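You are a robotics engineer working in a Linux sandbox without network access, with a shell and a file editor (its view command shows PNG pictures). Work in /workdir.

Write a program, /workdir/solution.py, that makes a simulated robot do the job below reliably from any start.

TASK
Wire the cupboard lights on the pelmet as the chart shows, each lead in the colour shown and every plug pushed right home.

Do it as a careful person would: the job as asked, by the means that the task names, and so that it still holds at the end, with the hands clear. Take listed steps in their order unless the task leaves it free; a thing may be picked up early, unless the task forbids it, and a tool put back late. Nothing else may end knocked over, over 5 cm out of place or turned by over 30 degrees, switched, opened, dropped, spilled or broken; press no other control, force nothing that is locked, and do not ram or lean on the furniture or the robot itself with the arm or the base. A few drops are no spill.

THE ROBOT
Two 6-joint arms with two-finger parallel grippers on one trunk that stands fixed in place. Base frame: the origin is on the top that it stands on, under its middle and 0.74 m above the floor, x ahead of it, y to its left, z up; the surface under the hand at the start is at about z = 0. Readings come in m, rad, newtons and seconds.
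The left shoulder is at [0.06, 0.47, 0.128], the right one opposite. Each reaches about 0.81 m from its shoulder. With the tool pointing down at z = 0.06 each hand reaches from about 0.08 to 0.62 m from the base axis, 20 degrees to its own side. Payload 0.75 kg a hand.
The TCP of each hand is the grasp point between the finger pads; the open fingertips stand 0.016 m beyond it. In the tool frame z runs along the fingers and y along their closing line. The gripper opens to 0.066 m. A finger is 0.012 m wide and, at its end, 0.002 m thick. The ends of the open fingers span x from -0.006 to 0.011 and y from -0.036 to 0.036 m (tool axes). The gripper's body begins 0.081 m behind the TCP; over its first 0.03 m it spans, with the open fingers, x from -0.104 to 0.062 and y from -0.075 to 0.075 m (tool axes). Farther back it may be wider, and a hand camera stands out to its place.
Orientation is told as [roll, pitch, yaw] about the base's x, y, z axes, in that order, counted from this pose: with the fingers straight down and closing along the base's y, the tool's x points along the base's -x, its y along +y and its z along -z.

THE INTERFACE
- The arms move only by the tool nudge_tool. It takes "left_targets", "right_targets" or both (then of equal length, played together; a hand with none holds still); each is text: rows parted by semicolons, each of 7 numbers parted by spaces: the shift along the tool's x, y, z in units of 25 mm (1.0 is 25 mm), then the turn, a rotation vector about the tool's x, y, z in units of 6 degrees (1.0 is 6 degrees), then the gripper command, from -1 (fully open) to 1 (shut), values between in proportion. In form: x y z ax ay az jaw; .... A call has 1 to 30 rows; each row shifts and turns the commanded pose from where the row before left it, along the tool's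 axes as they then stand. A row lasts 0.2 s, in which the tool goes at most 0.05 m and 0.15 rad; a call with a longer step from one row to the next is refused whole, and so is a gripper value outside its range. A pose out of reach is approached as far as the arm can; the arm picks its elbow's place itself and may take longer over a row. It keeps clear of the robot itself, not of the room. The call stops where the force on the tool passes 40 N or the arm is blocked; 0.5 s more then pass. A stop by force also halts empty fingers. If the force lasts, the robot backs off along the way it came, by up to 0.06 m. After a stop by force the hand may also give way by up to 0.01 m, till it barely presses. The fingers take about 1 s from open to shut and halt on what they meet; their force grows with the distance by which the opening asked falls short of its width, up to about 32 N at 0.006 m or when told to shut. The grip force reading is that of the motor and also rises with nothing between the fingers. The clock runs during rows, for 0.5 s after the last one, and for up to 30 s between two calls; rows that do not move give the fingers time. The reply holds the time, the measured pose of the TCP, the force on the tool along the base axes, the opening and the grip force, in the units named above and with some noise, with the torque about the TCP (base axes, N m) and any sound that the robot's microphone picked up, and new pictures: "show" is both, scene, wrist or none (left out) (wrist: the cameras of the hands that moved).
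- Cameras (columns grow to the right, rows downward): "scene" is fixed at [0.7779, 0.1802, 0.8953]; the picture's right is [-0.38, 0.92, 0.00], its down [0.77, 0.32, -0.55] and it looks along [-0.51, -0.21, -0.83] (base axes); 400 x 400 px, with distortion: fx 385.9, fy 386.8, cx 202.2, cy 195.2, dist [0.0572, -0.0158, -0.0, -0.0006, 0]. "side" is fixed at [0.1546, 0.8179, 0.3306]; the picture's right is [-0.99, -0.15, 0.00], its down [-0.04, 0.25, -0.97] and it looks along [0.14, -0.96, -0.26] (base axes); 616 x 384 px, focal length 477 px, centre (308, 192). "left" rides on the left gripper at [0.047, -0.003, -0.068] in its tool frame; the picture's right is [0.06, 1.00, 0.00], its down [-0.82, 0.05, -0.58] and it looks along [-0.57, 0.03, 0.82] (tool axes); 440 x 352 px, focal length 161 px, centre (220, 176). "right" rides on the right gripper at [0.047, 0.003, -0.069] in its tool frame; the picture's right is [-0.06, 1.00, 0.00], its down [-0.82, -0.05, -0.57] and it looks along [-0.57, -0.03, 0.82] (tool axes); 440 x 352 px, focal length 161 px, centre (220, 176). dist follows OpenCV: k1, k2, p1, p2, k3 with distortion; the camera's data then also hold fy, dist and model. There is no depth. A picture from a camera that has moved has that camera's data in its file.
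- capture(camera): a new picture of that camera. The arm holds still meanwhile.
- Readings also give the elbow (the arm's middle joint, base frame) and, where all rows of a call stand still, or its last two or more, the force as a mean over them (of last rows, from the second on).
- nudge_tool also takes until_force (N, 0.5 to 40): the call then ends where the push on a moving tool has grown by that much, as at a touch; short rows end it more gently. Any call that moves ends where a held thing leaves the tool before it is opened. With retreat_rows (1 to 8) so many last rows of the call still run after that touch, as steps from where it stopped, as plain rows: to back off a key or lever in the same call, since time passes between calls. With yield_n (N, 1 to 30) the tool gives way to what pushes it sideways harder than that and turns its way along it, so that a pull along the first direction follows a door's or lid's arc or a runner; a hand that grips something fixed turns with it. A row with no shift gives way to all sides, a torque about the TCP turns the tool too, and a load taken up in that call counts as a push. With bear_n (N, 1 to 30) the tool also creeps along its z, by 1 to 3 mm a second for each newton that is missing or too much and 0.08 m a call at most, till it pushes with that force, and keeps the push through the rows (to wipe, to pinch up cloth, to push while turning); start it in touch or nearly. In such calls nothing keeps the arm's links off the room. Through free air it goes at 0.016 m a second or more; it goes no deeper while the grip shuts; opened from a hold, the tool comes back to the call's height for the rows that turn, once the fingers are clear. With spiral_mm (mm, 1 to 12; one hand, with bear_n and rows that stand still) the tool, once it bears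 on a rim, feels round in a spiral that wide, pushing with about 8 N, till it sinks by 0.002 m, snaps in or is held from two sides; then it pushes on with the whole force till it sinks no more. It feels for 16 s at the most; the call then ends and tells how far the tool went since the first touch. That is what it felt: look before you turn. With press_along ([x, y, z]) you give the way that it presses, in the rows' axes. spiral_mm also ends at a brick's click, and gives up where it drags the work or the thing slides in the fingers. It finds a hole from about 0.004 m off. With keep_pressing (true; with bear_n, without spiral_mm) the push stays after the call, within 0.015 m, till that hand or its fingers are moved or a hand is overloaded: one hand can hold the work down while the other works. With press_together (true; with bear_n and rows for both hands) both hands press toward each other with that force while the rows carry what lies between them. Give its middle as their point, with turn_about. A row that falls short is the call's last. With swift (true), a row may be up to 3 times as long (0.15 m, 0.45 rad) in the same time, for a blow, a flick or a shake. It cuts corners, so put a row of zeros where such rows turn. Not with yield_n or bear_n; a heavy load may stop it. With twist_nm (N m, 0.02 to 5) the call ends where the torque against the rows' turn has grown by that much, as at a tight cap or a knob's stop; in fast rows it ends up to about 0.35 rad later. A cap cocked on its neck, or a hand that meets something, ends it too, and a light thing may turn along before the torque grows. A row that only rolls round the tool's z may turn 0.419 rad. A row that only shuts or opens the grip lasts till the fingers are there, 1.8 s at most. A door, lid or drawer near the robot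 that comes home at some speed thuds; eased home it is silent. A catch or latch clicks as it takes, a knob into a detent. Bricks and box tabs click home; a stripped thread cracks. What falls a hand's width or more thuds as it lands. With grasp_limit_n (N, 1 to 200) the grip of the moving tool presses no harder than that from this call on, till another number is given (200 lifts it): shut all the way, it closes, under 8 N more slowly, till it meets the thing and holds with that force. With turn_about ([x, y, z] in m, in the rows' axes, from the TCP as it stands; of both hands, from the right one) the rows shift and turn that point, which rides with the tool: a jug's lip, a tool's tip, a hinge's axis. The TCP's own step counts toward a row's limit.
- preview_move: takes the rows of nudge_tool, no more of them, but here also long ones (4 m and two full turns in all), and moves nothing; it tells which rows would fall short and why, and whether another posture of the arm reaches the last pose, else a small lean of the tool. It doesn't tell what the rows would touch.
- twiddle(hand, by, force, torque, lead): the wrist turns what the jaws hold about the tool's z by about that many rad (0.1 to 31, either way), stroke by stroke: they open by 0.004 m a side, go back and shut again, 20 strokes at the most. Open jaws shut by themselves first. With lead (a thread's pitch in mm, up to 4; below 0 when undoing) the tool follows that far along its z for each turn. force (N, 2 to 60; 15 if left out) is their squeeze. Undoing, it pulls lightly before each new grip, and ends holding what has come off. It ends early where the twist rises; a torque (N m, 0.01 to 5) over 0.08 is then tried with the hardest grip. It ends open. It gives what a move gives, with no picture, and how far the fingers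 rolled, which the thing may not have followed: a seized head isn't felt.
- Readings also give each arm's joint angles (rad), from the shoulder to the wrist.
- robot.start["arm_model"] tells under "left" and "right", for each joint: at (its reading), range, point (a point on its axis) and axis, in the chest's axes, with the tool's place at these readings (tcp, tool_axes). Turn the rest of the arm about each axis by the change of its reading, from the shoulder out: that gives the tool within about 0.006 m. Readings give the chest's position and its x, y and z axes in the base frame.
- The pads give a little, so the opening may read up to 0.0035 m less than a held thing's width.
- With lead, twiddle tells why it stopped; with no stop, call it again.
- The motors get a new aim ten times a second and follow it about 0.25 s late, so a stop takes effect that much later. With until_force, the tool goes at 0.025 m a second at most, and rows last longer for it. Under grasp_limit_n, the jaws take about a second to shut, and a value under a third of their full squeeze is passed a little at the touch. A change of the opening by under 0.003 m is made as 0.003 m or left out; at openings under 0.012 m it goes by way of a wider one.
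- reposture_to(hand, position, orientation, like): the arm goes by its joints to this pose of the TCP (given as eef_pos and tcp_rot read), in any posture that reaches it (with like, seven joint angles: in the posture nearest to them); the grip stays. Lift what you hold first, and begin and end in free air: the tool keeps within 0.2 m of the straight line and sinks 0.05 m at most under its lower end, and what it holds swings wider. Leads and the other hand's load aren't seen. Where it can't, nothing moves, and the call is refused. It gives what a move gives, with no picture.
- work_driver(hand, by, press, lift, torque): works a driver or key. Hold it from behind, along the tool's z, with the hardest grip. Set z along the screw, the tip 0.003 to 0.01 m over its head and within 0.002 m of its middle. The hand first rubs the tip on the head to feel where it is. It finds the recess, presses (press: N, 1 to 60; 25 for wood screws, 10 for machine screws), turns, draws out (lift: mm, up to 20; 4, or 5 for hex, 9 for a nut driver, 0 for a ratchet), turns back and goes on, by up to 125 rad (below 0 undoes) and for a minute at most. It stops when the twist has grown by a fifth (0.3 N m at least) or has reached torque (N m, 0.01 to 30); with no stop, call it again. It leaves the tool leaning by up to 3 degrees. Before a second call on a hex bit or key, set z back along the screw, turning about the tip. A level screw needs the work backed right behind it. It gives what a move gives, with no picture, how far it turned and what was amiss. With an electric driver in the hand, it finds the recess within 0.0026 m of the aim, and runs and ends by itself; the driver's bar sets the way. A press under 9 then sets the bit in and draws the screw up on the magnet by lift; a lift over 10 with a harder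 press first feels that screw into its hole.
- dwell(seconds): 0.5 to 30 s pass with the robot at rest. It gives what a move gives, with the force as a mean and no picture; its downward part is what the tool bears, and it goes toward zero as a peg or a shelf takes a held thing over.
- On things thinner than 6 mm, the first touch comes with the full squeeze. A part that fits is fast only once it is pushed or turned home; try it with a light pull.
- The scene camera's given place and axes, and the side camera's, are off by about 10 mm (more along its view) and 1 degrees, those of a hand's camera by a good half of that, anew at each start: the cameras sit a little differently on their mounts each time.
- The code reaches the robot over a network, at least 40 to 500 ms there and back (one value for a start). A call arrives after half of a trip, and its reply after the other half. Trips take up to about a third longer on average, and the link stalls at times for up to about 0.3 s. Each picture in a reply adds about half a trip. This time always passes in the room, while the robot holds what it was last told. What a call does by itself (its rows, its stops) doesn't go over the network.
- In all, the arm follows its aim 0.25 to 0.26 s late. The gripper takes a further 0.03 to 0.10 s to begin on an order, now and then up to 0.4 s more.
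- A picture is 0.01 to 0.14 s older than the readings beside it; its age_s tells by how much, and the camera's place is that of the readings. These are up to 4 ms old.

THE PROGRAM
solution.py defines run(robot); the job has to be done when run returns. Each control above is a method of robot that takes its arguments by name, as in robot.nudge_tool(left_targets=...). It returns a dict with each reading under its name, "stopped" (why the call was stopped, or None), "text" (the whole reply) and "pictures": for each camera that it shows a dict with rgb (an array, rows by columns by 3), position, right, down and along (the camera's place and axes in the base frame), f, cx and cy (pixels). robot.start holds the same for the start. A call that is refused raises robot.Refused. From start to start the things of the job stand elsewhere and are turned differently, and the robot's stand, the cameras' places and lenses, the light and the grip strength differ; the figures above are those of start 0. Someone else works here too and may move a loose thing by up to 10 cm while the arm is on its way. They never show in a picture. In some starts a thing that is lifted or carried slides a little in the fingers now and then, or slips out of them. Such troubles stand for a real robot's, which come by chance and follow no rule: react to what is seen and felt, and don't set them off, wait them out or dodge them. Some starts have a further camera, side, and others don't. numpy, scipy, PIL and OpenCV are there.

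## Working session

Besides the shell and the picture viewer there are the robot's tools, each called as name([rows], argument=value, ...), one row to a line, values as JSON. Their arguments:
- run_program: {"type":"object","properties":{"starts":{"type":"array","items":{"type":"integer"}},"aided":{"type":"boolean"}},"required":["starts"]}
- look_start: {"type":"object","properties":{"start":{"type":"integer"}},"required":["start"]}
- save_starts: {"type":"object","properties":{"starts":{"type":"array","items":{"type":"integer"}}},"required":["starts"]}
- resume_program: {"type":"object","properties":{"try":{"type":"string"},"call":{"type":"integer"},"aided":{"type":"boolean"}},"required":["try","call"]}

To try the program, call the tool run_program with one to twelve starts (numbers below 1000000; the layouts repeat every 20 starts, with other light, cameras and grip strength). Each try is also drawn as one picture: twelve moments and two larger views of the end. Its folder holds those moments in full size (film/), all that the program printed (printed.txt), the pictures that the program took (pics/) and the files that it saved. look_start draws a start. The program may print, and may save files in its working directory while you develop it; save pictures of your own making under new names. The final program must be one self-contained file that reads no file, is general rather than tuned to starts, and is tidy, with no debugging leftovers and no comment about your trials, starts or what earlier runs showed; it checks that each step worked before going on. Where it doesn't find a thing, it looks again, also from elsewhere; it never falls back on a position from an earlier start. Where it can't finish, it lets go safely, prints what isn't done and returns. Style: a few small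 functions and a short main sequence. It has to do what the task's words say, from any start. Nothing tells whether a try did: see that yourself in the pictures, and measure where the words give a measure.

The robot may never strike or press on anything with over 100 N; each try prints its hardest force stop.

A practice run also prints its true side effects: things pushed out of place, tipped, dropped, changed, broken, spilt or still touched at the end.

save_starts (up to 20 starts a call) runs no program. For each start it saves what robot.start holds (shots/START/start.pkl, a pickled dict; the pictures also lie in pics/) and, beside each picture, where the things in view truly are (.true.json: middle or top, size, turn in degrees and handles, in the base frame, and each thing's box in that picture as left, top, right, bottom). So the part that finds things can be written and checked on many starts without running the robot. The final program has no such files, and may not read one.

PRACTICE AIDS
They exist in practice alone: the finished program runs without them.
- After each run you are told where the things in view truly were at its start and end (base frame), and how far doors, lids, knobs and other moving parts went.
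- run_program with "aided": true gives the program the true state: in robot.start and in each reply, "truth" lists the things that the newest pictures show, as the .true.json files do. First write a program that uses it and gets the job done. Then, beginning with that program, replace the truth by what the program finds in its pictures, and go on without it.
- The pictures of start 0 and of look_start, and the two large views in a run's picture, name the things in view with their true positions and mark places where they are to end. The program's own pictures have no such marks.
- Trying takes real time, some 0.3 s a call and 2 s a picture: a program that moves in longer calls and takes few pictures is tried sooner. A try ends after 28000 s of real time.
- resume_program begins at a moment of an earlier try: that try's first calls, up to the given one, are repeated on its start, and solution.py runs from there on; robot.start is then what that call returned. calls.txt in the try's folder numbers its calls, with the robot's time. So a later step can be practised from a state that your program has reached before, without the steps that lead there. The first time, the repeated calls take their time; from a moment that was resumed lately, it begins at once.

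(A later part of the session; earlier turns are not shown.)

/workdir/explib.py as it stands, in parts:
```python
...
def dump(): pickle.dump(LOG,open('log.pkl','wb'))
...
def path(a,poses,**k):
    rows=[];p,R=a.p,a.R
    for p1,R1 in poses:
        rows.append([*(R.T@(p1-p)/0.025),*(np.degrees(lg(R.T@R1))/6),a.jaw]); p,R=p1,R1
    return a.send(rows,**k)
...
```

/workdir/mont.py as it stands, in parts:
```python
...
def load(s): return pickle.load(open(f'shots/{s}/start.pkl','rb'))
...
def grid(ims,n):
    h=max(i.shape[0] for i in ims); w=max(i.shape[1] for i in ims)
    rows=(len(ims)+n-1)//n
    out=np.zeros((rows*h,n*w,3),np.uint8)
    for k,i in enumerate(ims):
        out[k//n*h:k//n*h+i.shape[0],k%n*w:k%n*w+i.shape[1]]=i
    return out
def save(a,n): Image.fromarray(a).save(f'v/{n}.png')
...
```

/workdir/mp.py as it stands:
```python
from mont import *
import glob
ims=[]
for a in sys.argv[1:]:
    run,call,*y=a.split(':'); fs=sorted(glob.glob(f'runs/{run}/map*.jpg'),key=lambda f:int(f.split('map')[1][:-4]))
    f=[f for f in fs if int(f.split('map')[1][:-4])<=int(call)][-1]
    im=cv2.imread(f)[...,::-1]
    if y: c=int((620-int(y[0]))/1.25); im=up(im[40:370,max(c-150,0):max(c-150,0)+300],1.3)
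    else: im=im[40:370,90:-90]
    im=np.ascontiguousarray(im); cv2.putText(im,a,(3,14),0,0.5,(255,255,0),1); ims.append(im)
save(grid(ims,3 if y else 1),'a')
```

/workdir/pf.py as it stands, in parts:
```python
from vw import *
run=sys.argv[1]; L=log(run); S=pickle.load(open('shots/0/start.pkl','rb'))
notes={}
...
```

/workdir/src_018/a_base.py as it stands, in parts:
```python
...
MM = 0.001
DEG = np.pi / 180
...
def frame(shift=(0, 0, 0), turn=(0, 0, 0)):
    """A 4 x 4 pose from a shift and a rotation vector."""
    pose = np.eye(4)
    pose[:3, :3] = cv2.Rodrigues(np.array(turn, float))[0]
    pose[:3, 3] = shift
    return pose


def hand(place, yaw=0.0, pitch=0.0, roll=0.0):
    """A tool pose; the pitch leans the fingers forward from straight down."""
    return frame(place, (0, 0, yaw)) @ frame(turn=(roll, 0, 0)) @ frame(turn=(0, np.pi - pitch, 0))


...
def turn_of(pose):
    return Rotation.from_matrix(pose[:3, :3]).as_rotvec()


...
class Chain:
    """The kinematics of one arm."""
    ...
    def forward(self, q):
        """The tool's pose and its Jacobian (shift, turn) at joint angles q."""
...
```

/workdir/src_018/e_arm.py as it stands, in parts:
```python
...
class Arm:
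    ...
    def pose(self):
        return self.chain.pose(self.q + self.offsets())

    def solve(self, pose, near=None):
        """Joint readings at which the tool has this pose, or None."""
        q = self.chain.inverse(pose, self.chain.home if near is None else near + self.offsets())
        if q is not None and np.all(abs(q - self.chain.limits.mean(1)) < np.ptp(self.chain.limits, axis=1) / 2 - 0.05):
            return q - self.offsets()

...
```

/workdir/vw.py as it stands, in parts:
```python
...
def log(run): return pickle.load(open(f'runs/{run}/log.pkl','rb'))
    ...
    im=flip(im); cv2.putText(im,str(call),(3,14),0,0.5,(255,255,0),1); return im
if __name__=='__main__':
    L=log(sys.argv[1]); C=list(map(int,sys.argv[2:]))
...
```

```bash
cd /workdir && grep -r -i -l "block" runs/*/*.txt | head; for r in 005 006 007 008 009 010 011 013 014 015 016; do echo "== $r"; grep -h -i -E "stop|fell short|follow" runs/${r}_start0/*.txt | cut -c1-260 | head -2; done; sed -n 1,200p runs/018_start7/notes.txt | grep -n "press" | head -20
```

```text
runs/008_start0/log.txt
== 005
11  33.0 [0.475 0.264 0.043] [0.4476, 0.2612, 0.0357] [0.037, 0.073, 0.031] [2.8, -1.2, 2.2] 0.012 32.0 stopped in row 2 (left hand): the force on the tool passed its limit at 40 N (the readings are from after the stop); the commanded pose is now the measured 
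== 006
29  73.2 [0.473  0.2665 0.0445] [0.4522, 0.2635, 0.0434] [0.021, 0.052, 0.038] [3.2, -1.9, 5.6] 0.0117 32.4 stopped in row 3 (left hand): the force on the tool passed its limit at 40 N (the readings are from after the stop); the commanded pose is now the measu
== 007
== 008
10 F=18 40.1 [0.5266 0.0697 0.0499] [0.446, -0.0028, 0.045] [-0.379, -0.321, 0.126] [3.4, -2.7, -0.5] 0.0117 32.3 stopped in row 3 (left hand): the arm was blocked; the commanded pose is now the measured one ['stops so far: 1', 'stopped in row 3 (left hand): t
== 009
5  45.3 [0.5124 0.0363 0.0467] [0.4507, -0.0033, 0.0447] [-0.358, -0.3, 0.123] [1.4, -1.1, 3.4] 0.012 31.5 stopped in row 3 (left hand): the force on the tool passed its limit at 40 N (the readings are from after the stop); the commanded pose is now the measur
6  46.9 [ 0.4507 -0.0033  0.0447] [0.4507, -0.0033, 0.0447] [-0.358, -0.3, 0.123] [2.7, -3.1, 2.4] 0.012 31.8 None ['stops so far: 1, the hardest at 40 N']
== 010
1  74.8 [0.4521 0.2633 0.0435] [0.4521, 0.2633, 0.0436] [0.021, 0.051, 0.039] [3.3, -1.3, 2.7] 0.0117 32.1 None ['stops so far: 1, the hardest at 40 N']
2 F=10 76.6 [0.4661 0.2787 0.0469] [0.452, 0.2635, 0.0437] [0.019, 0.053, 0.039] [-12.8, 0.8, -1.3] 0.0117 32.1 None ['stops so far: 1, the hardest at 40 N']
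== 011
1  74.8 [0.4521 0.2633 0.0435] [0.4521, 0.2633, 0.0436] [0.021, 0.051, 0.039] [3.3, -1.3, 2.7] 0.0117 32.1 None ['stops so far: 1, the hardest at 40 N']
2 F=15 78.1 [0.4521 0.2633 0.0435] [0.4516, 0.2637, 0.0443] [0.04, 0.093, 0.033] [0.4, -1.0, 0.6] 0.0117 32.6 stopped in row 12 (left hand): the force on the tool passed its limit at 40 N (the readings are from after the stop); the commanded pose is now the me
== 013
== 014
{'stopped': None, 'text': 'taken', 'taken': '', 'pictures': {'left': ['position', 'right', 'down', 'along', 'f', 'cx', 'cy', 'age_s', 'rgb']}}
['stopped', 'text', 'time_s', 'left_eef_pos', 'left_tcp_rot', 'left_force', 'left_mean force', 'left_wrist_torque', 'left_width', 'left_finger_force', 'left_joint angles', 'left_elbow', 'right_eef_pos', 'right_tcp_rot', 'right_force', 'right_mean force', 'righ
== 015
127    >> stopped in row 3 (right hand): the force on the tool passed its limit at 40 N (the readings are from after the stop); the commanded pose is now the measured one ['stopped in row 3 (right hand): the force on the tool passed its limit at 40 N (the read
127 SETBACK stopped in row 3 (right hand): the force on the tool passed its limit at 40 N (the readings are from after the stop); the commanded pose is now the measured one
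== 016
19:61 press 7 [ 5.651 -1.014 -1.13 ] False
20:62 press 13 [ 9.577 -0.971 -0.844] False
21:63 press 18 [10.928 -0.856 -0.923] False
23:64 press 23 [15.262 -0.653 -0.737] True
41:94 press 7 [ 2.935 -0.363 -0.874] False
47:102 press 7 [ 4.382 -1.448 -0.342] False
48:103 press 13 [ 6.708 -1.799  0.177] False
49:104 press 18 [ 7.717 -2.161 -0.009] False
50:105 press 23 [ 8.211 -2.388 -0.068] False
51:106 press 27 [ 8.203 -2.358  0.011] False
70:141 press 7 [ 3.377 -0.704 -1.118] False
76:149 press 7 [ 4.227 -1.093 -0.75 ] False
77:150 press 13 [ 6.652 -1.612 -0.675] False
78:151 press 18 [ 7.057 -1.881 -0.834] False
79:152 press 23 [ 7.454 -2.008 -0.751] False
100:189 press 7 [ 5.359 -0.728 -0.956] False
101:190 press 13 [ 8.853 -1.008 -0.938] False
102:191 press 18 [11.387 -0.86  -1.049] False
104:192 press 23 [14.904 -0.907 -0.79 ] True
122:222 press 7 [ 7.925 -0.706 -0.839] False
```

```bash
cd /workdir && cut -c1-200 runs/008_start0/log.txt | head -20; echo; cut -c1-200 runs/009_start0/log.txt | head -8; grep -n "F=" -B3 -A12 runs/008_start0/solution.py | tail -40
```

```text
1  23.7 [ 4.373e-01 -2.000e-04  4.280e-02] [0.4344, -0.0014, 0.0454] [-0.37, -0.326, 0.124] [-7.0, 8.6, 1.0] 0.0117 32.6 None []
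    truth [0.438, -0.001, 0.034] -91.0 90
2  25.6 [ 0.4403 -0.0006  0.0428] [0.4361, -0.0016, 0.044] [-0.368, -0.325, 0.122] [-5.6, 7.2, -0.4] 0.0117 31.6 None []
    truth [0.44, -0.001, 0.033] -91.0 90
3  27.6 [ 0.4433 -0.001   0.0428] [0.4374, -0.0024, 0.0445] [-0.37, -0.327, 0.121] [-8.1, 8.8, 0.1] 0.0117 32.2 None []
    truth [0.441, -0.002, 0.033] -91.0 90
4  29.6 [ 0.4463 -0.0014  0.0428] [0.4396, -0.003, 0.0449] [-0.37, -0.325, 0.121] [-9.1, 11.0, 3.2] 0.0117 32.1 None []
    truth [0.444, -0.002, 0.034] -91.0 90
5 F=2 31.4 [0.4558 0.0057 0.0435] [0.4419, -0.0028, 0.0451] [-0.372, -0.323, 0.117] [-9.5, 8.1, 2.1] 0.0117 31.5 None []
    truth [0.446, -0.002, 0.034] -91.0 90
6 F=4 33.1 [0.4651 0.0131 0.0443] [0.4428, -0.0025, 0.0452] [-0.375, -0.323, 0.119] [-6.6, 0.7, -0.1] 0.0117 31.9 None []
    truth [0.447, -0.002, 0.034] -91.0 90
7 F=7 34.9 [0.4789 0.0245 0.0455] [0.4433, -0.0025, 0.045] [-0.375, -0.325, 0.117] [-10.1, 0.0, -1.4] 0.0117 31.9 None []
    truth [0.447, -0.002, 0.034] -92.0 90
8 F=10 36.6 [0.4924 0.0363 0.0467] [0.4443, -0.0024, 0.045] [-0.377, -0.321, 0.119] [-14.0, 0.4, -2.7] 0.0117 31.9 None []
    truth [0.448, -0.002, 0.034] -91.0 90
9 F=14 38.4 [0.5098 0.0526 0.0483] [0.4454, -0.0025, 0.0452] [-0.379, -0.319, 0.124] [-16.4, -3.8, -0.7] 0.0117 32.2 None []
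    truth [0.45, -0.002, 0.034] -91.0 90
10 F=18 40.1 [0.5266 0.0697 0.0499] [0.446, -0.0028, 0.045] [-0.379, -0.321, 0.126] [3.4, -2.7, -0.5] 0.0117 32.3 stopped in row 3 (left hand): the arm was blocked; the commanded pose is now the measu
    truth [0.45, -0.002, 0.034] -91.0 90

1  38.4 [0.4964 0.0363 0.0467] [0.4458, -0.0026, 0.0451] [-0.375, -0.319, 0.123] [-19.7, 7.4, 1.7] 0.0117 32.2 None []
    truth [0.45, -0.002, 0.034] -91.0 90
2  40.2 [0.5004 0.0363 0.0467] [0.4498, -0.0027, 0.0451] [-0.375, -0.32, 0.125] [-21.4, 8.9, 2.0] 0.0117 31.8 None ['heard: snap']
    truth [0.454, -0.002, 0.034] -91.0 90
3  42.0 [0.5044 0.0363 0.0467] [0.4501, -0.003, 0.045] [-0.37, -0.311, 0.129] [-27.4, 14.9, 5.6] 0.0117 32.2 None []
    truth [0.454, -0.003, 0.034] -90.0 90
4  43.8 [0.5084 0.0363 0.0467] [0.4504, -0.003, 0.0448] [-0.363, -0.304, 0.124] [-31.5, 19.8, 8.1] 0.012 32.7 None []
    truth [0.454, -0.003, 0.034] -90.0 90
83-            f=np.array([t,0,0]); W=np.r_[f,np.cross(tip,f)]
84-            poses.append(K.fk(qc+J.T@W/KP)[:2])
85-        F0=F
86:        path(a,poses,show='wrist',tag=f'F={F}'); tr(a,'white plug',c)
87-        if a.last['stopped']: break
88-    dump()
```

```bash
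cd /workdir && cat > ent.py <<'E'
import sys,re,glob,numpy as np
def nums(s): return [float(x) for x in re.findall(r'-?\d+\.?\d*(?:e-?\d+)?',s)]
rows=[]
for f in sorted(sum([glob.glob(f'runs/{p}_*/notes.txt') for p in sys.argv[1:]],[])):
    cur=None
    for l in open(f):
        w=l.split()
        if not w: continue
        if w[0]=='STEP': col=w[1]; sock=nums(l)[4]; n=0
        if len(w)<2: continue
        if w[1]=='entry': n+=1; cur=dict(run=f.split('/')[1],call=w[0],col=col,sock=sock,n=n,E=nums(' '.join(w[2:]))[1],P={},snap=None); rows.append(cur)
        if w[1]=='press':
            v=nums(' '.join(w[2:])); cur['P'][v[0]]=v[1]
            if 'True' in l: cur['snap']=v[0]
for red in (True,False):
    R=[r for r in rows if (r['col']=='red')==red and r['snap']]
    print('red' if red else 'other',len(R))
    for k in (7,13,18):
        v=[r['P'][k] for r in R if k in r['P'] and r['snap']>k]
        if v: print('  P',k,np.percentile(v,[0,5,25,50,75,100]).round(1))
    print('  E',np.percentile([r['E'] for r in R],[0,5,25,50,75,100]).round(1),' P7-E',np.percentile([r['P'][7]-r['E'] for r in R],[0,5,25,50,75,100]).round(1))
    print('  snap',np.unique([r['snap'] for r in R],return_counts=True))
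print([ (r['run'][4:],r['col'][0],int(r['sock']),r['n'],round(r['E'],1),round(r['P'][7],1)) for r in rows if not r['snap'] and r['n']<=2 and 7 in r['P'] and len(r['P'])==1])
E
python ent.py 018
```

```text
red 29
  P 7 [3.5 3.6 4.2 4.7 5.2 8.4]
  P 13 [4.9 5.1 5.7 6.2 6.5 8.9]
  P 18 [5.7 6.2 7.  7.3 7.7 9.9]
  E [1.1 2.1 2.5 2.9 3.1 4.3]  P7-E [0.9 0.9 1.3 1.8 2.5 4.1]
  snap (array([13., 18., 23., 27.]), array([ 3, 13, 11,  2]))
other 68
  P 7 [ 4.4  4.7  5.4  6.4  7.6 11.1]
  P 13 [ 5.   7.4  8.5  9.   9.6 14.7]
  P 18 [ 5.   8.5  9.7 10.3 10.9 12.9]
  E [-0.7  1.1  2.4  3.3  3.7  4.6]  P7-E [1.2 1.5 2.2 3.4 4.4 8.7]
  snap (array([18., 23., 27., 31.]), array([22, 36,  6,  4]))
[('start0', 'b', 3, 1, 2.4, 2.3), ('start13', 'r', 0, 1, 2.3, 3.2), ('start18', 'w', 7, 1, -0.3, 0.7), ('start18', 'w', 7, 2, 0.1, 0.7), ('start2', 'r', 1, 1, 3.1, 3.4), ('start2', 'r', 1, 2, 0.3, 0.2), ('start2', 'r', 2, 1, 2.0, 3.1), ('start2', 'r', 2, 2, -0.8, -0.8), ('start2', 'r', 6, 1, 0.9, 0.8), ('start2', 'b', 11, 1, 1.4, 1.4), ('start3', 'b', 4, 1, 1.7, 2.1), ('start3', 'r', 1, 1, 2.6, 3.1), ('start3', 'r', 1, 2, -0.4, -0.3), ('start3', 'r', 0, 1, 3.1, 3.5), ('start3', 'r', 0, 2, -0.7, -0.6), ('start5', 'w', 7, 1, 1.7, 1.6), ('start7', 'w', 5, 1, 2.2, 2.9), ('start7', 'w', 5, 1, 2.2, 3.4), ('start7', 'b', 4, 1, 1.9, 2.6), ('start7', 'r', 6, 1, 1.6, 3.0), ('start7', 'r', 6, 2, 0.7, 1.7), ('start7', 'w', 5, 1, 0.5, 3.4), ('start7', 'w', 5, 2, -2.0, -1.9)]
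```

```bash
cd /workdir && ls shots; python - <<'E'
import json,glob,numpy as np
for s in range(20):
    T={}
    for f in glob.glob(f'shots/{s}/pics/*.true.json'):
        d=json.load(open(f)); d=d if isinstance(d,list) else d.get('things',d)
        for t in d: T[t['name'],tuple(np.round(t.get('centre',t.get('top')),3))]=t
    pl=sorted([(k[1][1],k[1][0],k[0][0],t['yaw']) for k,t in T.items() if 'plug' in k[0]],reverse=True)
    ot=[(k[0][:14],round(k[1][0]*1e3),round(k[1][1]*1e3)) for k,t in T.items() if 'plug' not in k[0] and 'lead' not in k[0]]
    print(s,' '.join('%s%.0f,%.0f'%(c,x*1e3,y*1e3) for y,x,c,a in pl),ot if s<3 else '')
E
```

```text
0
1
10
11
12
13
14
15
16
17
18
19
2
3
4
5
6
7
8
9
0 r311,334 r309,275 b384,231 b371,177 r365,125 r383,72 w349,-9 w354,-65 w394,-156 w394,-211 []
1 r273,379 r297,329 b206,254 b217,198 r284,141 r260,90 w274,9 w282,-46 w288,-109 w297,-165 []
2 r396,444 r382,390 b299,225 r401,201 b282,171 r391,145 w365,70 w380,16 w411,-56 w417,-112 []
3 r319,376 r329,321 b408,290 b421,236 r424,120 r424,64 w349,44 w358,-11 w374,-101 w374,-157 
4 r366,347 r371,292 b370,233 b374,177 r338,144 r345,89 w385,35 w393,-20 w334,-81 w330,-137 
5 r241,361 r248,306 b250,255 b247,199 r241,136 r228,82 w310,29 w306,-27 w292,-68 w284,-124 
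6 r267,344 r274,288 b346,282 b356,226 r299,145 r309,90 w321,34 w336,-20 w331,-87 w336,-143 
7 r342,380 r364,329 b356,231 b383,182 r343,115 r335,59 w408,9 w420,-46 w401,-96 w419,-149 
8 r311,313 r306,257 b278,121 r343,87 b282,63 r362,32 w359,-48 w339,-101 w353,-151 w346,-207 
9 r390,403 r368,351 b314,262 b340,212 r335,59 w401,9 r314,6 w397,-47 w358,-91 w367,-146 
10 r399,408 r384,354 b338,311 b355,258 r408,178 r400,123 w413,67 w405,12 w389,-60 w356,-105 
11 r363,372 r364,316 b385,253 b377,198 r409,143 r374,100 w391,7 w377,-47 w363,-109 w338,-159 
12 r197,369 r241,308 b290,241 r358,184 b254,175 r346,129 w353,31 w338,-22 w333,-81 w331,-137 
13 r373,356 r342,309 b417,296 b417,240 r418,174 r422,118 w402,16 w388,-38 w343,-82 w327,-136 
14 r371,389 r344,340 b393,292 b390,236 r352,123 r344,68 w380,-1 w378,-57 w357,-92 w366,-148 
15 r366,409 r391,358 b361,239 b372,187 w398,99 r311,64 w398,42 r319,8 w406,-60 w382,-111 
16 r393,371 r398,316 b355,265 b355,209 r347,127 r351,72 w368,17 w356,-37 w412,-89 w392,-142 
17 r336,307 r346,258 b360,195 b355,142 r419,71 r411,16 w379,-50 w382,-106 w362,-155 w362,-211 
18 r407,362 r377,315 b313,242 r407,201 b331,189 r418,146 w363,58 w384,6 w331,-68 w315,-122 
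19 r214,287 b304,261 r232,234 b316,207 r287,155 r278,99 w273,36 w266,-17 w230,-81 w238,-136 
```

```bash
cd /workdir && python mp.py 018_start2:42 018_start18:42 018_start18:173
```

```text
(no output)
```

View /workdir/v/a.png

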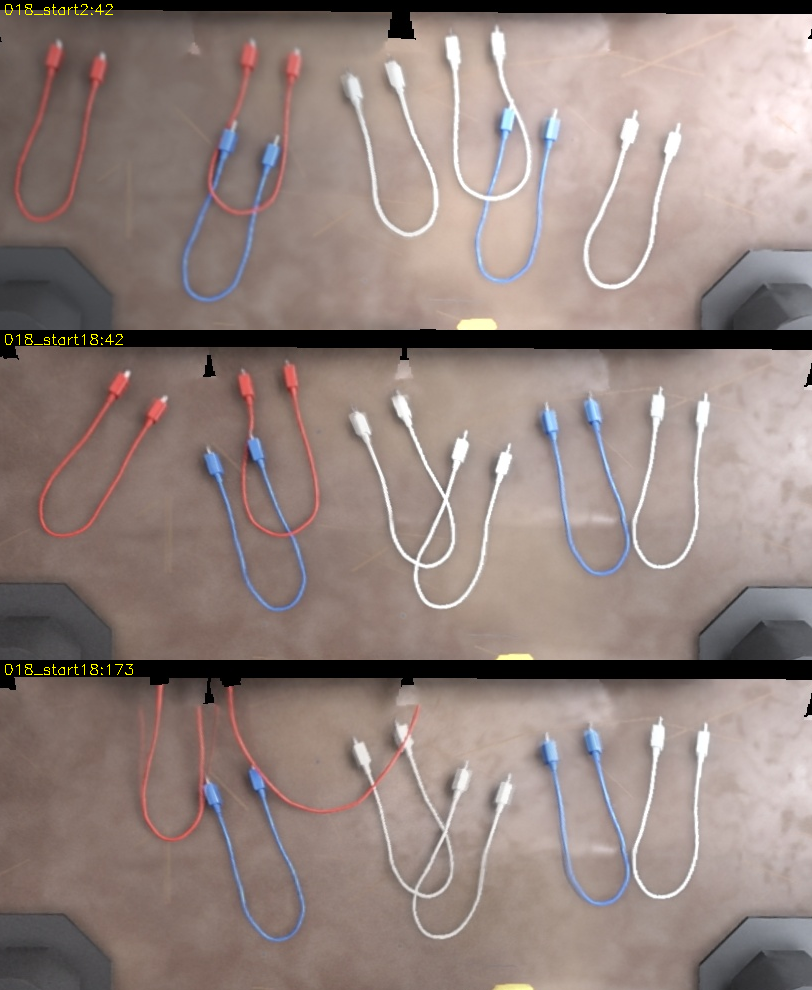

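```bash
cd /workdir && cat > tr.py <<'E'
from vw import *
run=sys.argv[1]; L=log(run)
for rng in sys.argv[2:]:
    a,b=map(int,rng.split('-'))
    for e in L:
        if a<=e['call']<=b:
            if e['kind']=='move': print(e['call'],e['side'][0],(e['pose'][:3,3]*1e3).round(1),'F',np.array(e['force']).round(0),'q',e['q'].round(2),'dq',((e['aim']-e['q'])*1e3).round(0),'w%.1f'%(e['width']*1e3))
            if e['kind']=='fit': print('   fit',((e['pose']@(hand((-2.5*MM,0,15.5*MM),pitch=20*DEG)))[:3,3]*1e3).round(1))
    print()
E
python tr.py 018_start7 383-391 403-410; python tr.py 018_start5 413-421;  python vw.py 018_start7 385 405
```

```text
383 l [360.2 225.9  98.9] F [-4.  5. -2.] q [ 0.84  0.15  1.87 -0.37  1.17  1.64] dq [ -0.  16. -20.  -5.  15.  -3.] w24.5
384 l [359.9 225.8  63.2] F [-0.  0.  3.] q [ 0.84  0.2   1.93 -0.39  1.05  1.7 ] dq [-5. 20. -8. -2.  5. -8.] w24.5
385 l [359.7 225.9  63. ] F [-0. -0.  3.] q [ 0.84  0.2   1.93 -0.39  1.05  1.7 ] dq [-5. 20. -9. -2.  6. -8.] w24.5
   fit [359.4 224.4  22. ]
386 l [358.9 222.2  36.1] F [ 0. -1.  3.] q [ 0.85  0.25  1.96 -0.41  0.98  1.71] dq [ -6.  17.  -0.  -3.  -3. -10.] w24.5
387 l [363.  218.2  31.4] F [-2.  0.  5.] q [ 0.84  0.28  1.94 -0.42  0.97  1.71] dq [ -9.  21.  -8.   2.   6. -11.] w24.5
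388 l [362.9 218.3  31.2] F [-0. -3. 19.] q [ 0.84  0.28  1.94 -0.42  0.97  1.7 ] dq [-11.  36.  11.   3.   7.   0.] w24.1
389 l [362.8 219.1  31.3] F [-2.  0. 23.] q [ 0.85  0.27  1.95 -0.42  0.97  1.7 ] dq [-14.  41.  14.   6.   6.   2.] w24.1
390 l [362.7 219.9  30.9] F [-3. -2. 27.] q [ 0.84  0.27  1.95 -0.42  0.97  1.71] dq [-15.  47.  17.   9.   6.  -3.] w24.5
391 l [362.8 220.2  30.9] F [-3.  1. 11.] q [ 0.84  0.27  1.95 -0.42  0.97  1.7 ] dq [-11.  21.   1.   1.   6.  -0.] w24.5

403 l [364.1 228.   99.2] F [-4.  5. -1.] q [ 0.83  0.17  1.84 -0.36  1.21  1.72] dq [ -1.  20. -22.  -6.  16.  -3.] w24.1
404 l [362.9 230.7  59.4] F [ 0. -1.  3.] q [ 0.82  0.23  1.9  -0.38  1.1   1.77] dq [-3. 16. -2. -8.  7. -1.] w24.1
405 l [362.8 230.9  59.2] F [0. 0. 2.] q [ 0.82  0.23  1.91 -0.38  1.1   1.76] dq [-3. 16. -2. -6.  6.  1.] w24.1
   fit [361.4 226.9  22. ]
406 l [360.5 227.7  32.9] F [ 0. -1.  1.] q [ 0.83  0.27  1.95 -0.41  1.    1.78] dq [-2. 14. -6. -5.  9. -6.] w24.1
407 l [363.2 224.7  30.9] F [-4.  3.  2.] q [ 0.83  0.28  1.93 -0.41  1.    1.78] dq [ -2.  22. -19.  -4.  10.  -6.] w24.1
408 l [360.1 228.8  19.6] F [-3.  3.  1.] q [ 0.83  0.31  1.94 -0.41  1.01  1.78] dq [ -4.  16.  -9.  -1.   7. -10.] w24.1
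409 l [363.4 224.5  23. ] F [-1.  2. -0.] q [ 0.83  0.31  1.92 -0.41  1.01  1.78] dq [ -1.   2. -11.  -4.   5.  -8.] w24.1
410 l [362.4 225.6  21.8] F [ 4. -4. -0.] q [ 0.83  0.31  1.93 -0.41  1.    1.78] dq [-1.  2. -5. -2.  9. -7.] w24.1

413 r [ 169.1 -128.5  100.4] F [-0. -6. -1.] q [ 1.46  0.04  2.01 -0.43  1.06  1.48] dq [  4.  -4. -18.  -2.  -1.   1.] w24.0
414 r [ 168.4 -130.4   60.7] F [0. 1. 4.] q [ 1.46  0.1   2.08 -0.47  0.94  1.54] dq [ 3. -7. -1. -2. -2. -3.] w24.0
415 r [ 168.3 -130.6   60.5] F [1. 1. 3.] q [ 1.46  0.1   2.08 -0.47  0.94  1.54] dq [ 3. -7. -2. -2. -1. -2.] w24.0
   fit [ 167.8 -130.5   22. ]
416 r [ 166.8 -131.5   34.1] F [-1.  0.  2.] q [ 1.47  0.18  2.09 -0.49  0.91  1.68] dq [ 1. -7. -3. -3. -3.  3.] w24.0
417 r [ 168.7 -127.5   29.9] F [-2. -7.  3.] q [ 1.47  0.2   2.07 -0.49  0.9   1.69] dq [ -2.  -1. -16.  -1.   2.  -3.] w24.2
418 r [ 168.5 -127.3   29.8] F [-2. -4. 20.] q [ 1.47  0.2   2.07 -0.5   0.91  1.68] dq [-1. 17.  1.  5. -1. 10.] w24.2
419 r [ 168.6 -127.1   29.8] F [-2. -3. 24.] q [ 1.47  0.2   2.07 -0.5   0.91  1.68] dq [-2. 22.  4. 11. -3.  4.] w24.4
420 r [ 168.7 -127.    29.7] F [-2. -7. 27.] q [ 1.47  0.2   2.07 -0.5   0.91  1.68] dq [-1. 26.  8. 11. -6.  8.] w24.4
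421 r [ 168.7 -127.1   29.5] F [-0.  0.  9.] q [ 1.47  0.2   2.07 -0.51  0.91  1.68] dq [-3. -1. -3.  4.  1. -1.] w24.0
```

```bash
cd /workdir && cat > sag.py <<'E'
from vw import *
import matplotlib; matplotlib.use('Agg'); import matplotlib.pyplot as plt
S=pickle.load(open('shots/0/start.pkl','rb'))
fig,ax=plt.subplots(3,4,figsize=(13,8))
for c,(run,side) in enumerate([('018_start7','left'),('018_start5','right'),('018_start0','left'),('018_start2','right')]):
    L=[e for e in log(run) if e['kind']=='move' and e['side']==side]; ch=Chain(S,side)
    X=[]
    for a,b in zip(L,L[1:]):
        if np.linalg.norm(b['force'])>14 or (b['pose'][2,3]<0.058 and b['width']<0.02): continue
        J=ch.forward(b['q'])[1]
        X.append(np.r_[b['q']-a['q'],b['aim']-b['q'],J[2],b['q']])
    X=np.array(X)
    for r,j in enumerate((0,1,2)):
        m=abs(X[:,j])>0.003
        ax[r,c].scatter((X[m,12+j] if j else X[m,18]),X[m,6+j]*1e3,c=np.sign(X[m,j]),cmap='coolwarm',s=10); ax[r,c].set_title(f'{run[4:]} {side} j{j}',fontsize=9); ax[r,c].grid()
plt.tight_layout(); plt.savefig('v/a.png',dpi=80)
E
python sag.py
```

```text
Traceback (most recent call last):
  File "/workdir/sag.py", line 2, in <module>
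    import matplotlib; matplotlib.use('Agg'); import matplotlib.pyplot as plt
    ^^^^^^^^^^^^^^^^^
ModuleNotFoundError: No module named 'matplotlib'
```

View /workdir/v/a.png

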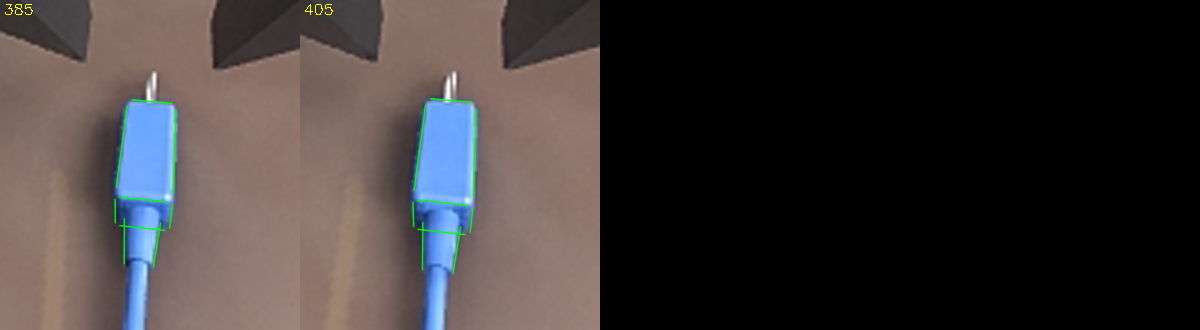

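```bash
cd /workdir && cat > sag.py <<'E'
from vw import *
S=pickle.load(open('shots/0/start.pkl','rb'))
def scat(x,y,c,title,xr,yr):
    im=np.full((230,290,3),255,np.uint8)
    f=lambda a,b:(int(25+(a-xr[0])/(xr[1]-xr[0])*260),int(215-(b-yr[0])/(yr[1]-yr[0])*200))
    for g in range(-40,41,10):
        if yr[0]<=g<=yr[1]: cv2.line(im,f(xr[0],g),f(xr[1],g),(210,)*3 if g else (90,)*3); cv2.putText(im,str(g),(0,f(0,g)[1]+3),0,0.33,(0,0,0))
    for g in np.linspace(*xr,3): cv2.putText(im,'%.1f'%g,(f(g,0)[0]-14,228),0,0.33,(0,0,0))
    for a,b,k in zip(x,y,c): cv2.circle(im,f(a,b),2,(220,0,0) if k>0 else (0,0,220),-1)
    cv2.putText(im,title,(30,10),0,0.4,(0,0,0)); return im
def data(run,side):
    L=[e for e in log(run) if e['kind']=='move' and e['side']==side]; ch=Chain(S,side); X=[]
    for a,b in zip(L,L[1:]):
        if np.linalg.norm(b['force'])>14 or (b['pose'][2,3]<0.058 and b['width']<0.02): continue
        X.append(np.r_[b['q']-a['q'],b['aim']-b['q'],ch.forward(b['q'])[1][2],b['q']])
    return np.array(X)
if __name__=='__main__':
  ims=[[],[],[]]
  for run,side in [('018_start7','left'),('018_start5','right'),('018_start0','left'),('018_start2','right')]:
    X=data(run,side)
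    for j in range(3):
        m=abs(X[:,j])>0.003
        ims[j].append(scat(abs(X[m,12+j]) if j else X[m,18],X[m,6+j]*1e3,X[m,j],f'{run[4:]} {side} j{j}',(0,1.6) if j==0 else (0,0.6),(-12,12) if j==0 else (-40,30)))
  save(grid(sum(ims,[]),4),'a')
E
python sag.py
```

```text
(no output)
```

View /workdir/v/a.png

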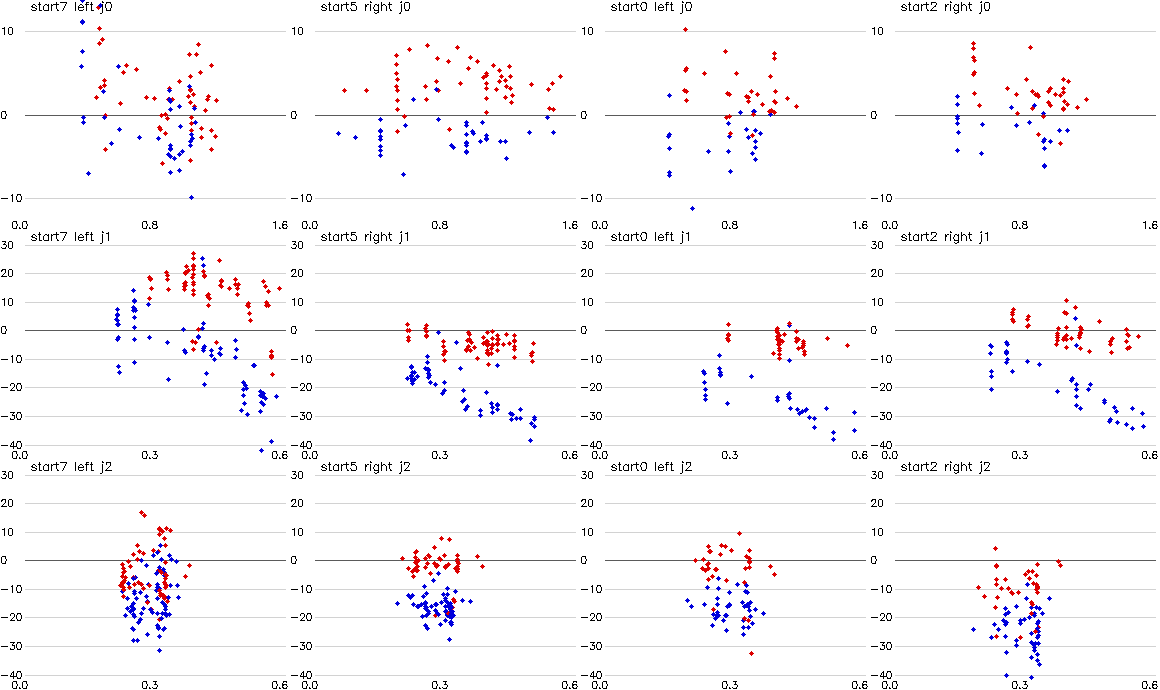

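```bash
cd /workdir && cat > sag2.py <<'E'
from vw import *
import os
S=pickle.load(open('shots/0/start.pkl','rb'))
if not os.path.exists('sag.pkl'):
    D={}
    for run in ['018_start%d'%s for s in (0,1,2,5,13)]:
        LL=log(run)
        for side in ('left','right'):
            L=[e for e in LL if e['kind']=='move' and e['side']==side]; ch=Chain(S,side); R=[]
            for a,b in zip(L,L[1:]):
                P=frame((0,0,0)); pa,pb=ch.pose(a['q']),ch.pose(b['q'])
                # direction at the end of a straight move
                J=ch.forward(b['q'])[1]; tw=np.r_[pb[:3,3]-pa[:3,3],turn_of(pb@np.linalg.inv(pa))]
                end=np.linalg.solve(J,tw); dist=np.linalg.norm(tw[:3])
                dq=b['q']-a['q']; ok=(abs(dq)>0.0015)&(np.sign(end)==np.sign(dq))&(abs(end)>0.3*abs(dq))
                held=b['width']<0.02
                contact=held and b['pose'][2,3]<0.06 and (b['pose'][0,3]>mean0-0.031 if 0 else np.abs(b['aim'][0]-b['q'][0])>0.015 or np.abs(a['aim'][0]-a['q'][0])>0.015)
                R.append(dict(call=b['call'],ok=ok&(not contact),way=np.sign(dq),lag=b['aim']-b['q'],cur=b['sag']+np.sign(dq)*b['friction'],lever=abs(J[2]),dist=dist,q=b['q'],z=b['pose'][2,3],held=held,dq=dq,fr=b['friction'],sg=b['sag']))
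            D[run,side]=R
    pickle.dump(D,open('sag.pkl','wb'))
D=pickle.load(open('sag.pkl','rb'))
def score(name,make):
    E=[[] for _ in range(6)]
    for R in D.values():
        for j in range(6):
            m=make(j)
            for r in R:
                if not r['ok'][j]: continue
                p=m(r,j)
                if r['dist']<0.03 and r['z']<0.07: E[j].append(r['lag'][j]-p)
    print('%-22s'%name,' '.join('%4.1f/%4.1f'%(np.sqrt(np.mean(np.square(e)))*1e3,np.percentile(np.abs(e),98)*1e3) for e in E))
score('current',lambda j:lambda r,j:r['cur'][j])
def ema(rate,scale=False,short=False):
    def make(j):
        s=np.array([0,-12,-7,0,0,0])[j]*1e-3; f=np.array([3,10,6,4,4,3])[j]*1e-3; v={1:s+f,-1:s-f}
        def m(r,j):
            k=r['lever'][j]/0.42 if scale and j==1 else 1
            p=v[r['way'][j]]*k
            if not short or r['dist']<0.045: v[r['way'][j]]+=rate*np.clip(r['lag'][j]-p,-.006,.006)/k
            return p
        return m
    return make
for rate in (0.1,0.25,0.5,0.8):
    score(f'ema {rate}',ema(rate)); score(f'ema {rate} scale',ema(rate,True)); score(f'ema {rate} scale short',ema(rate,True,True))
def two(a,b,short=False):
    def make(j):
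        v=[np.array([0,-12,-7,0,0,0])[j]*1e-3,np.array([3,10,6,4,4,3])[j]*1e-3]
        def m(r,j):
            k=r['lever'][j]/0.42 if j==1 else 1; w=r['way'][j]
            p=(v[0]+w*v[1])*k; e=np.clip(r['lag'][j]-p,-.006,.006)/k
            if not short or r['dist']<0.045: v[0]+=a*e; v[1]+=b*w*e
            return p
        return m
    return make
for a,b in ((0.5,0.3),(0.5,0.05),(0.3,0.05),(0.7,0.05)): score(f'two {a} {b}',two(a,b)); score(f'two {a} {b} short',two(a,b,True))
for k,R in D.items(): print(k,np.percentile([r['fr'][2] for r in R],[5,50,95])*1e3,np.percentile([r['sg'][2] for r in R],[5,50,95])*1e3)
E
python sag2.py
```

```text
current                 3.3/ 8.1  3.8/ 9.2  4.8/12.2  6.4/14.2  6.3/15.1  7.2/16.3
ema 0.1                 3.2/ 8.0  4.2/10.3  4.7/12.4  5.2/11.4  5.2/12.0  5.8/14.2
ema 0.1 scale           3.2/ 8.0  4.0/ 9.6  4.7/12.4  5.2/11.4  5.2/12.0  5.8/14.2
ema 0.1 scale short     3.2/ 8.0  4.1/10.3  4.8/12.2  5.1/11.6  5.1/12.4  5.7/13.8
ema 0.25                3.2/ 8.3  3.9/10.8  4.6/12.0  5.0/11.5  4.9/11.9  5.7/13.6
ema 0.25 scale          3.2/ 8.3  3.9/ 9.1  4.6/12.0  5.0/11.5  4.9/11.9  5.7/13.6
ema 0.25 scale short    3.2/ 8.4  4.0/ 9.8  4.7/11.5  4.9/10.8  4.8/11.8  5.6/13.4
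ema 0.5                 3.3/ 8.9  3.8/ 9.8  4.7/12.3  5.1/11.6  5.0/12.1  5.8/13.9
ema 0.5 scale           3.3/ 8.9  3.7/ 9.3  4.7/12.3  5.1/11.6  5.0/12.1  5.8/13.9
ema 0.5 scale short     3.4/ 8.7  3.9/ 9.8  4.7/11.9  5.0/11.3  4.8/12.1  5.6/13.8
ema 0.8                 3.4/ 8.7  3.8/ 9.5  4.9/12.0  5.3/12.5  5.1/12.4  6.1/14.4
ema 0.8 scale           3.4/ 8.7  3.7/ 8.7  4.9/12.0  5.3/12.5  5.1/12.4  6.1/14.4
ema 0.8 scale short     3.6/ 9.3  3.9/ 9.3  4.9/12.2  5.4/12.7  5.0/12.1  5.9/14.2
two 0.5 0.3             3.4/ 8.7  3.8/ 8.5  4.9/12.1  5.3/11.5  5.0/12.5  6.0/14.1
two 0.5 0.3 short       3.6/ 9.1  3.9/ 9.2  4.9/12.0  5.3/12.4  5.0/11.9  5.9/14.0
two 0.5 0.05            3.2/ 8.2  3.8/ 7.8  4.6/13.0  5.3/11.5  5.0/11.4  5.9/14.1
two 0.5 0.05 short      3.4/ 8.6  3.9/ 9.4  4.6/12.1  5.2/11.8  5.0/11.3  5.8/13.8
two 0.3 0.05            3.2/ 8.3  3.8/ 8.2  4.6/12.3  5.2/11.3  5.0/11.2  5.8/13.4
two 0.3 0.05 short      3.2/ 8.5  4.0/ 9.9  4.6/11.2  5.1/11.2  4.9/11.1  5.7/13.8
two 0.7 0.05            3.3/ 8.5  3.8/ 7.9  4.8/13.5  5.5/11.7  5.2/11.1  6.1/14.8
two 0.7 0.05 short      3.5/ 9.2  3.9/ 9.0  4.8/12.7  5.4/11.6  5.2/11.6  6.0/14.8
('018_start0', 'left') [ 4.8   8.4  10.56] [-17.33  -8.67  -3.19]
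('018_start0', 'right') [2.7  5.73 9.01] [-8.66 -4.36  2.14]
('018_start1', 'left') [ 4.7   7.46 10.12] [-15.99  -6.92  -2.83]
('018_start1', 'right') [4.66 6.73 9.45] [-17.77 -12.85  -7.36]
('018_start2', 'left') [3.18 6.01 7.96] [-5.65  0.83  6.76]
('018_start2', 'right') [ 4.17  7.47 10.18] [-22.96 -15.38  -9.51]
('018_start5', 'left') [4.71 6.29 7.93] [-13.99  -9.64  -5.21]
('018_start5', 'right') [ 6.18  8.77 11.2 ] [-11.46  -7.41  -3.68]
('018_start13', 'left') [3.61 6.26 9.  ] [-18.15 -11.06  -6.53]
('018_start13', 'right') [5.23 7.1  9.84] [-13.25  -4.56   0.6 ]
```

```bash
cd /workdir && cat > t.py <<'E'
from vw import *
for run in ('018_start0','018_start5'):
    LL=log(run)
    for side in ('left','right'):
        L=[e for e in LL if e['kind']=='move' and e['side']==side]
        d=np.array([np.r_[b['q']-a['q'],b['pose'][:3,3]-a['pose'][:3,3],turn_of(b['pose']@np.linalg.inv(a['pose']))] for a,b in zip(L,L[1:]) if np.allclose(a['aim'],b['aim']) and abs(a['width']-b['width'])<0.003])
        print(run,side,len(d),(1.48*np.median(abs(d),0)*1e3).round(2),(d.std(0)*1e3).round(1))
E
python t.py; python tr.py 018_start5 43-58 | cut -c1-150
```

```text
018_start0 left 46 [0.27 0.77 1.5  0.48 0.92 0.52 0.15 0.15 0.23 0.03 0.02 0.06] [0.7 0.7 1.2 1.5 1.4 1.7 0.2 0.2 0.3 1.1 0.7 0.8]
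018_start0 right 73 [0.24 0.49 1.05 0.28 0.63 0.52 0.15 0.14 0.15 0.03 0.02 0.04] [0.4 0.7 0.9 1.4 0.8 1.5 0.1 0.1 0.2 0.7 0.8 0.7]
018_start5 left 57 [0.26 0.45 0.91 0.2  0.62 0.36 0.15 0.15 0.15 0.   0.   0.01] [0.6 0.6 0.7 1.1 0.9 1.2 0.1 0.2 0.2 0.9 0.8 0.6]
018_start5 right 78 [0.27 0.59 1.09 0.11 0.67 0.37 0.15 0.15 0.15 0.01 0.01 0.03] [0.4 0.6 1.  1.5 0.9 1.8 0.1 0.1 0.2 0.7 0.7 0.7]
43 l [307.9  29.1  99. ] F [-3.  8. -1.] q [ 1.18  0.45  1.42 -0.35  1.14  1.18] dq [  2.  -7. -13.  -3.   2.   2.] w24.0
44 l [310.3  29.6  62.6] F [-0. -1.  3.] q [ 1.18  0.49  1.48 -0.37  1.04  1.22] dq [-4. -6. -1. -2. -5.  0.] w24.0
45 l [310.3  29.7  62.1] F [ 0. -1.  3.] q [ 1.18  0.49  1.48 -0.37  1.04  1.22] dq [-4. -7. -1. -1. -6. -1.] w24.0
   fit [307.1  30.4  22. ]
46 l [307.4  30.   35. ] F [ 0. -0.  2.] q [ 1.18  0.53  1.52 -0.39  0.98  1.29] dq [ 2. -4. -6.  1.  3. -2.] w24.0
47 l [307.1  30.8  25.4] F [-3.  6.  1.] q [ 1.18  0.55  1.51 -0.39  0.98  1.29] dq [  2.  -7. -14.   3.   3.  -5.] w24.0
48 l [306.7  30.5  22.1] F [-3.  7.  1.] q [ 1.19  0.56  1.51 -0.39  0.98  1.29] dq [  2.  -5. -16.   1.   3.  -2.] w24.0
49 l [306.2  30.1  22.1] F [-3.  5.  0.] q [ 1.19  0.56  1.51 -0.39  0.98  1.29] dq [  2.  -6. -14.  -3.   1.  -1.] w11.9
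50 l [305.5  29.4  90.1] F [ 1. -2. -4.] q [ 1.19  0.48  1.4  -0.34  1.17  1.21] dq [  1. -35. -14.  -1.   7.  -3.] w11.9
51 l [314.1  49.   93.8] F [  3. -10.  -0.] q [ 1.16  0.43  1.47 -0.36  1.15  1.27] dq [ -4. -32.  -5.  -1.  -2.  -1.] w11.9
52 l [314.7  47.7  50.3] F [ 0. -1.  3.] q [ 1.16  0.48  1.54 -0.39  1.02  1.32] dq [ 4. -7. -3. -2. -0.  6.] w11.9
53 l [314.7  47.8  50.1] F [ 1. -0.  3.] q [ 1.16  0.48  1.54 -0.39  1.02  1.32] dq [ 4. -8. -2. -3. -2.  9.] w11.9
   fit [316.7  48.   49.9]
54 l [326.1  48.8  49.9] F [-3.  5.  1.] q [ 1.14  0.49  1.53 -0.39  1.01  1.26] dq [ -2.  -8. -13.  -3.  -4.   1.] w11.9
55 l [326.2  48.7  49.9] F [-4.  6.  1.] q [ 1.14  0.49  1.53 -0.39  1.01  1.26] dq [ -2.  -9. -12.  -3.  -5.   1.] w11.9
   fit [328.5  49.1  49.3]
56 l [329.4  48.   50.1] F [-2.  4.  1.] q [ 1.13  0.49  1.52 -0.39  1.01  1.26] dq [ -4.  -6. -17.  -1.  -3.  -2.] w11.9
57 l [334.2  47.5  49.7] F [-2.  4.  1.] q [ 1.12  0.5   1.51 -0.39  1.01  1.26] dq [ -1.  -8. -15.  -2.  -1.   1.] w11.9
58 l [338.3  47.2  49.4] F [-6.  9.  1.] q [ 1.12  0.51  1.5  -0.39  1.01  1.26] dq [ -5.  -7. -18.  -2.  -1.  -5.] w11.9
```

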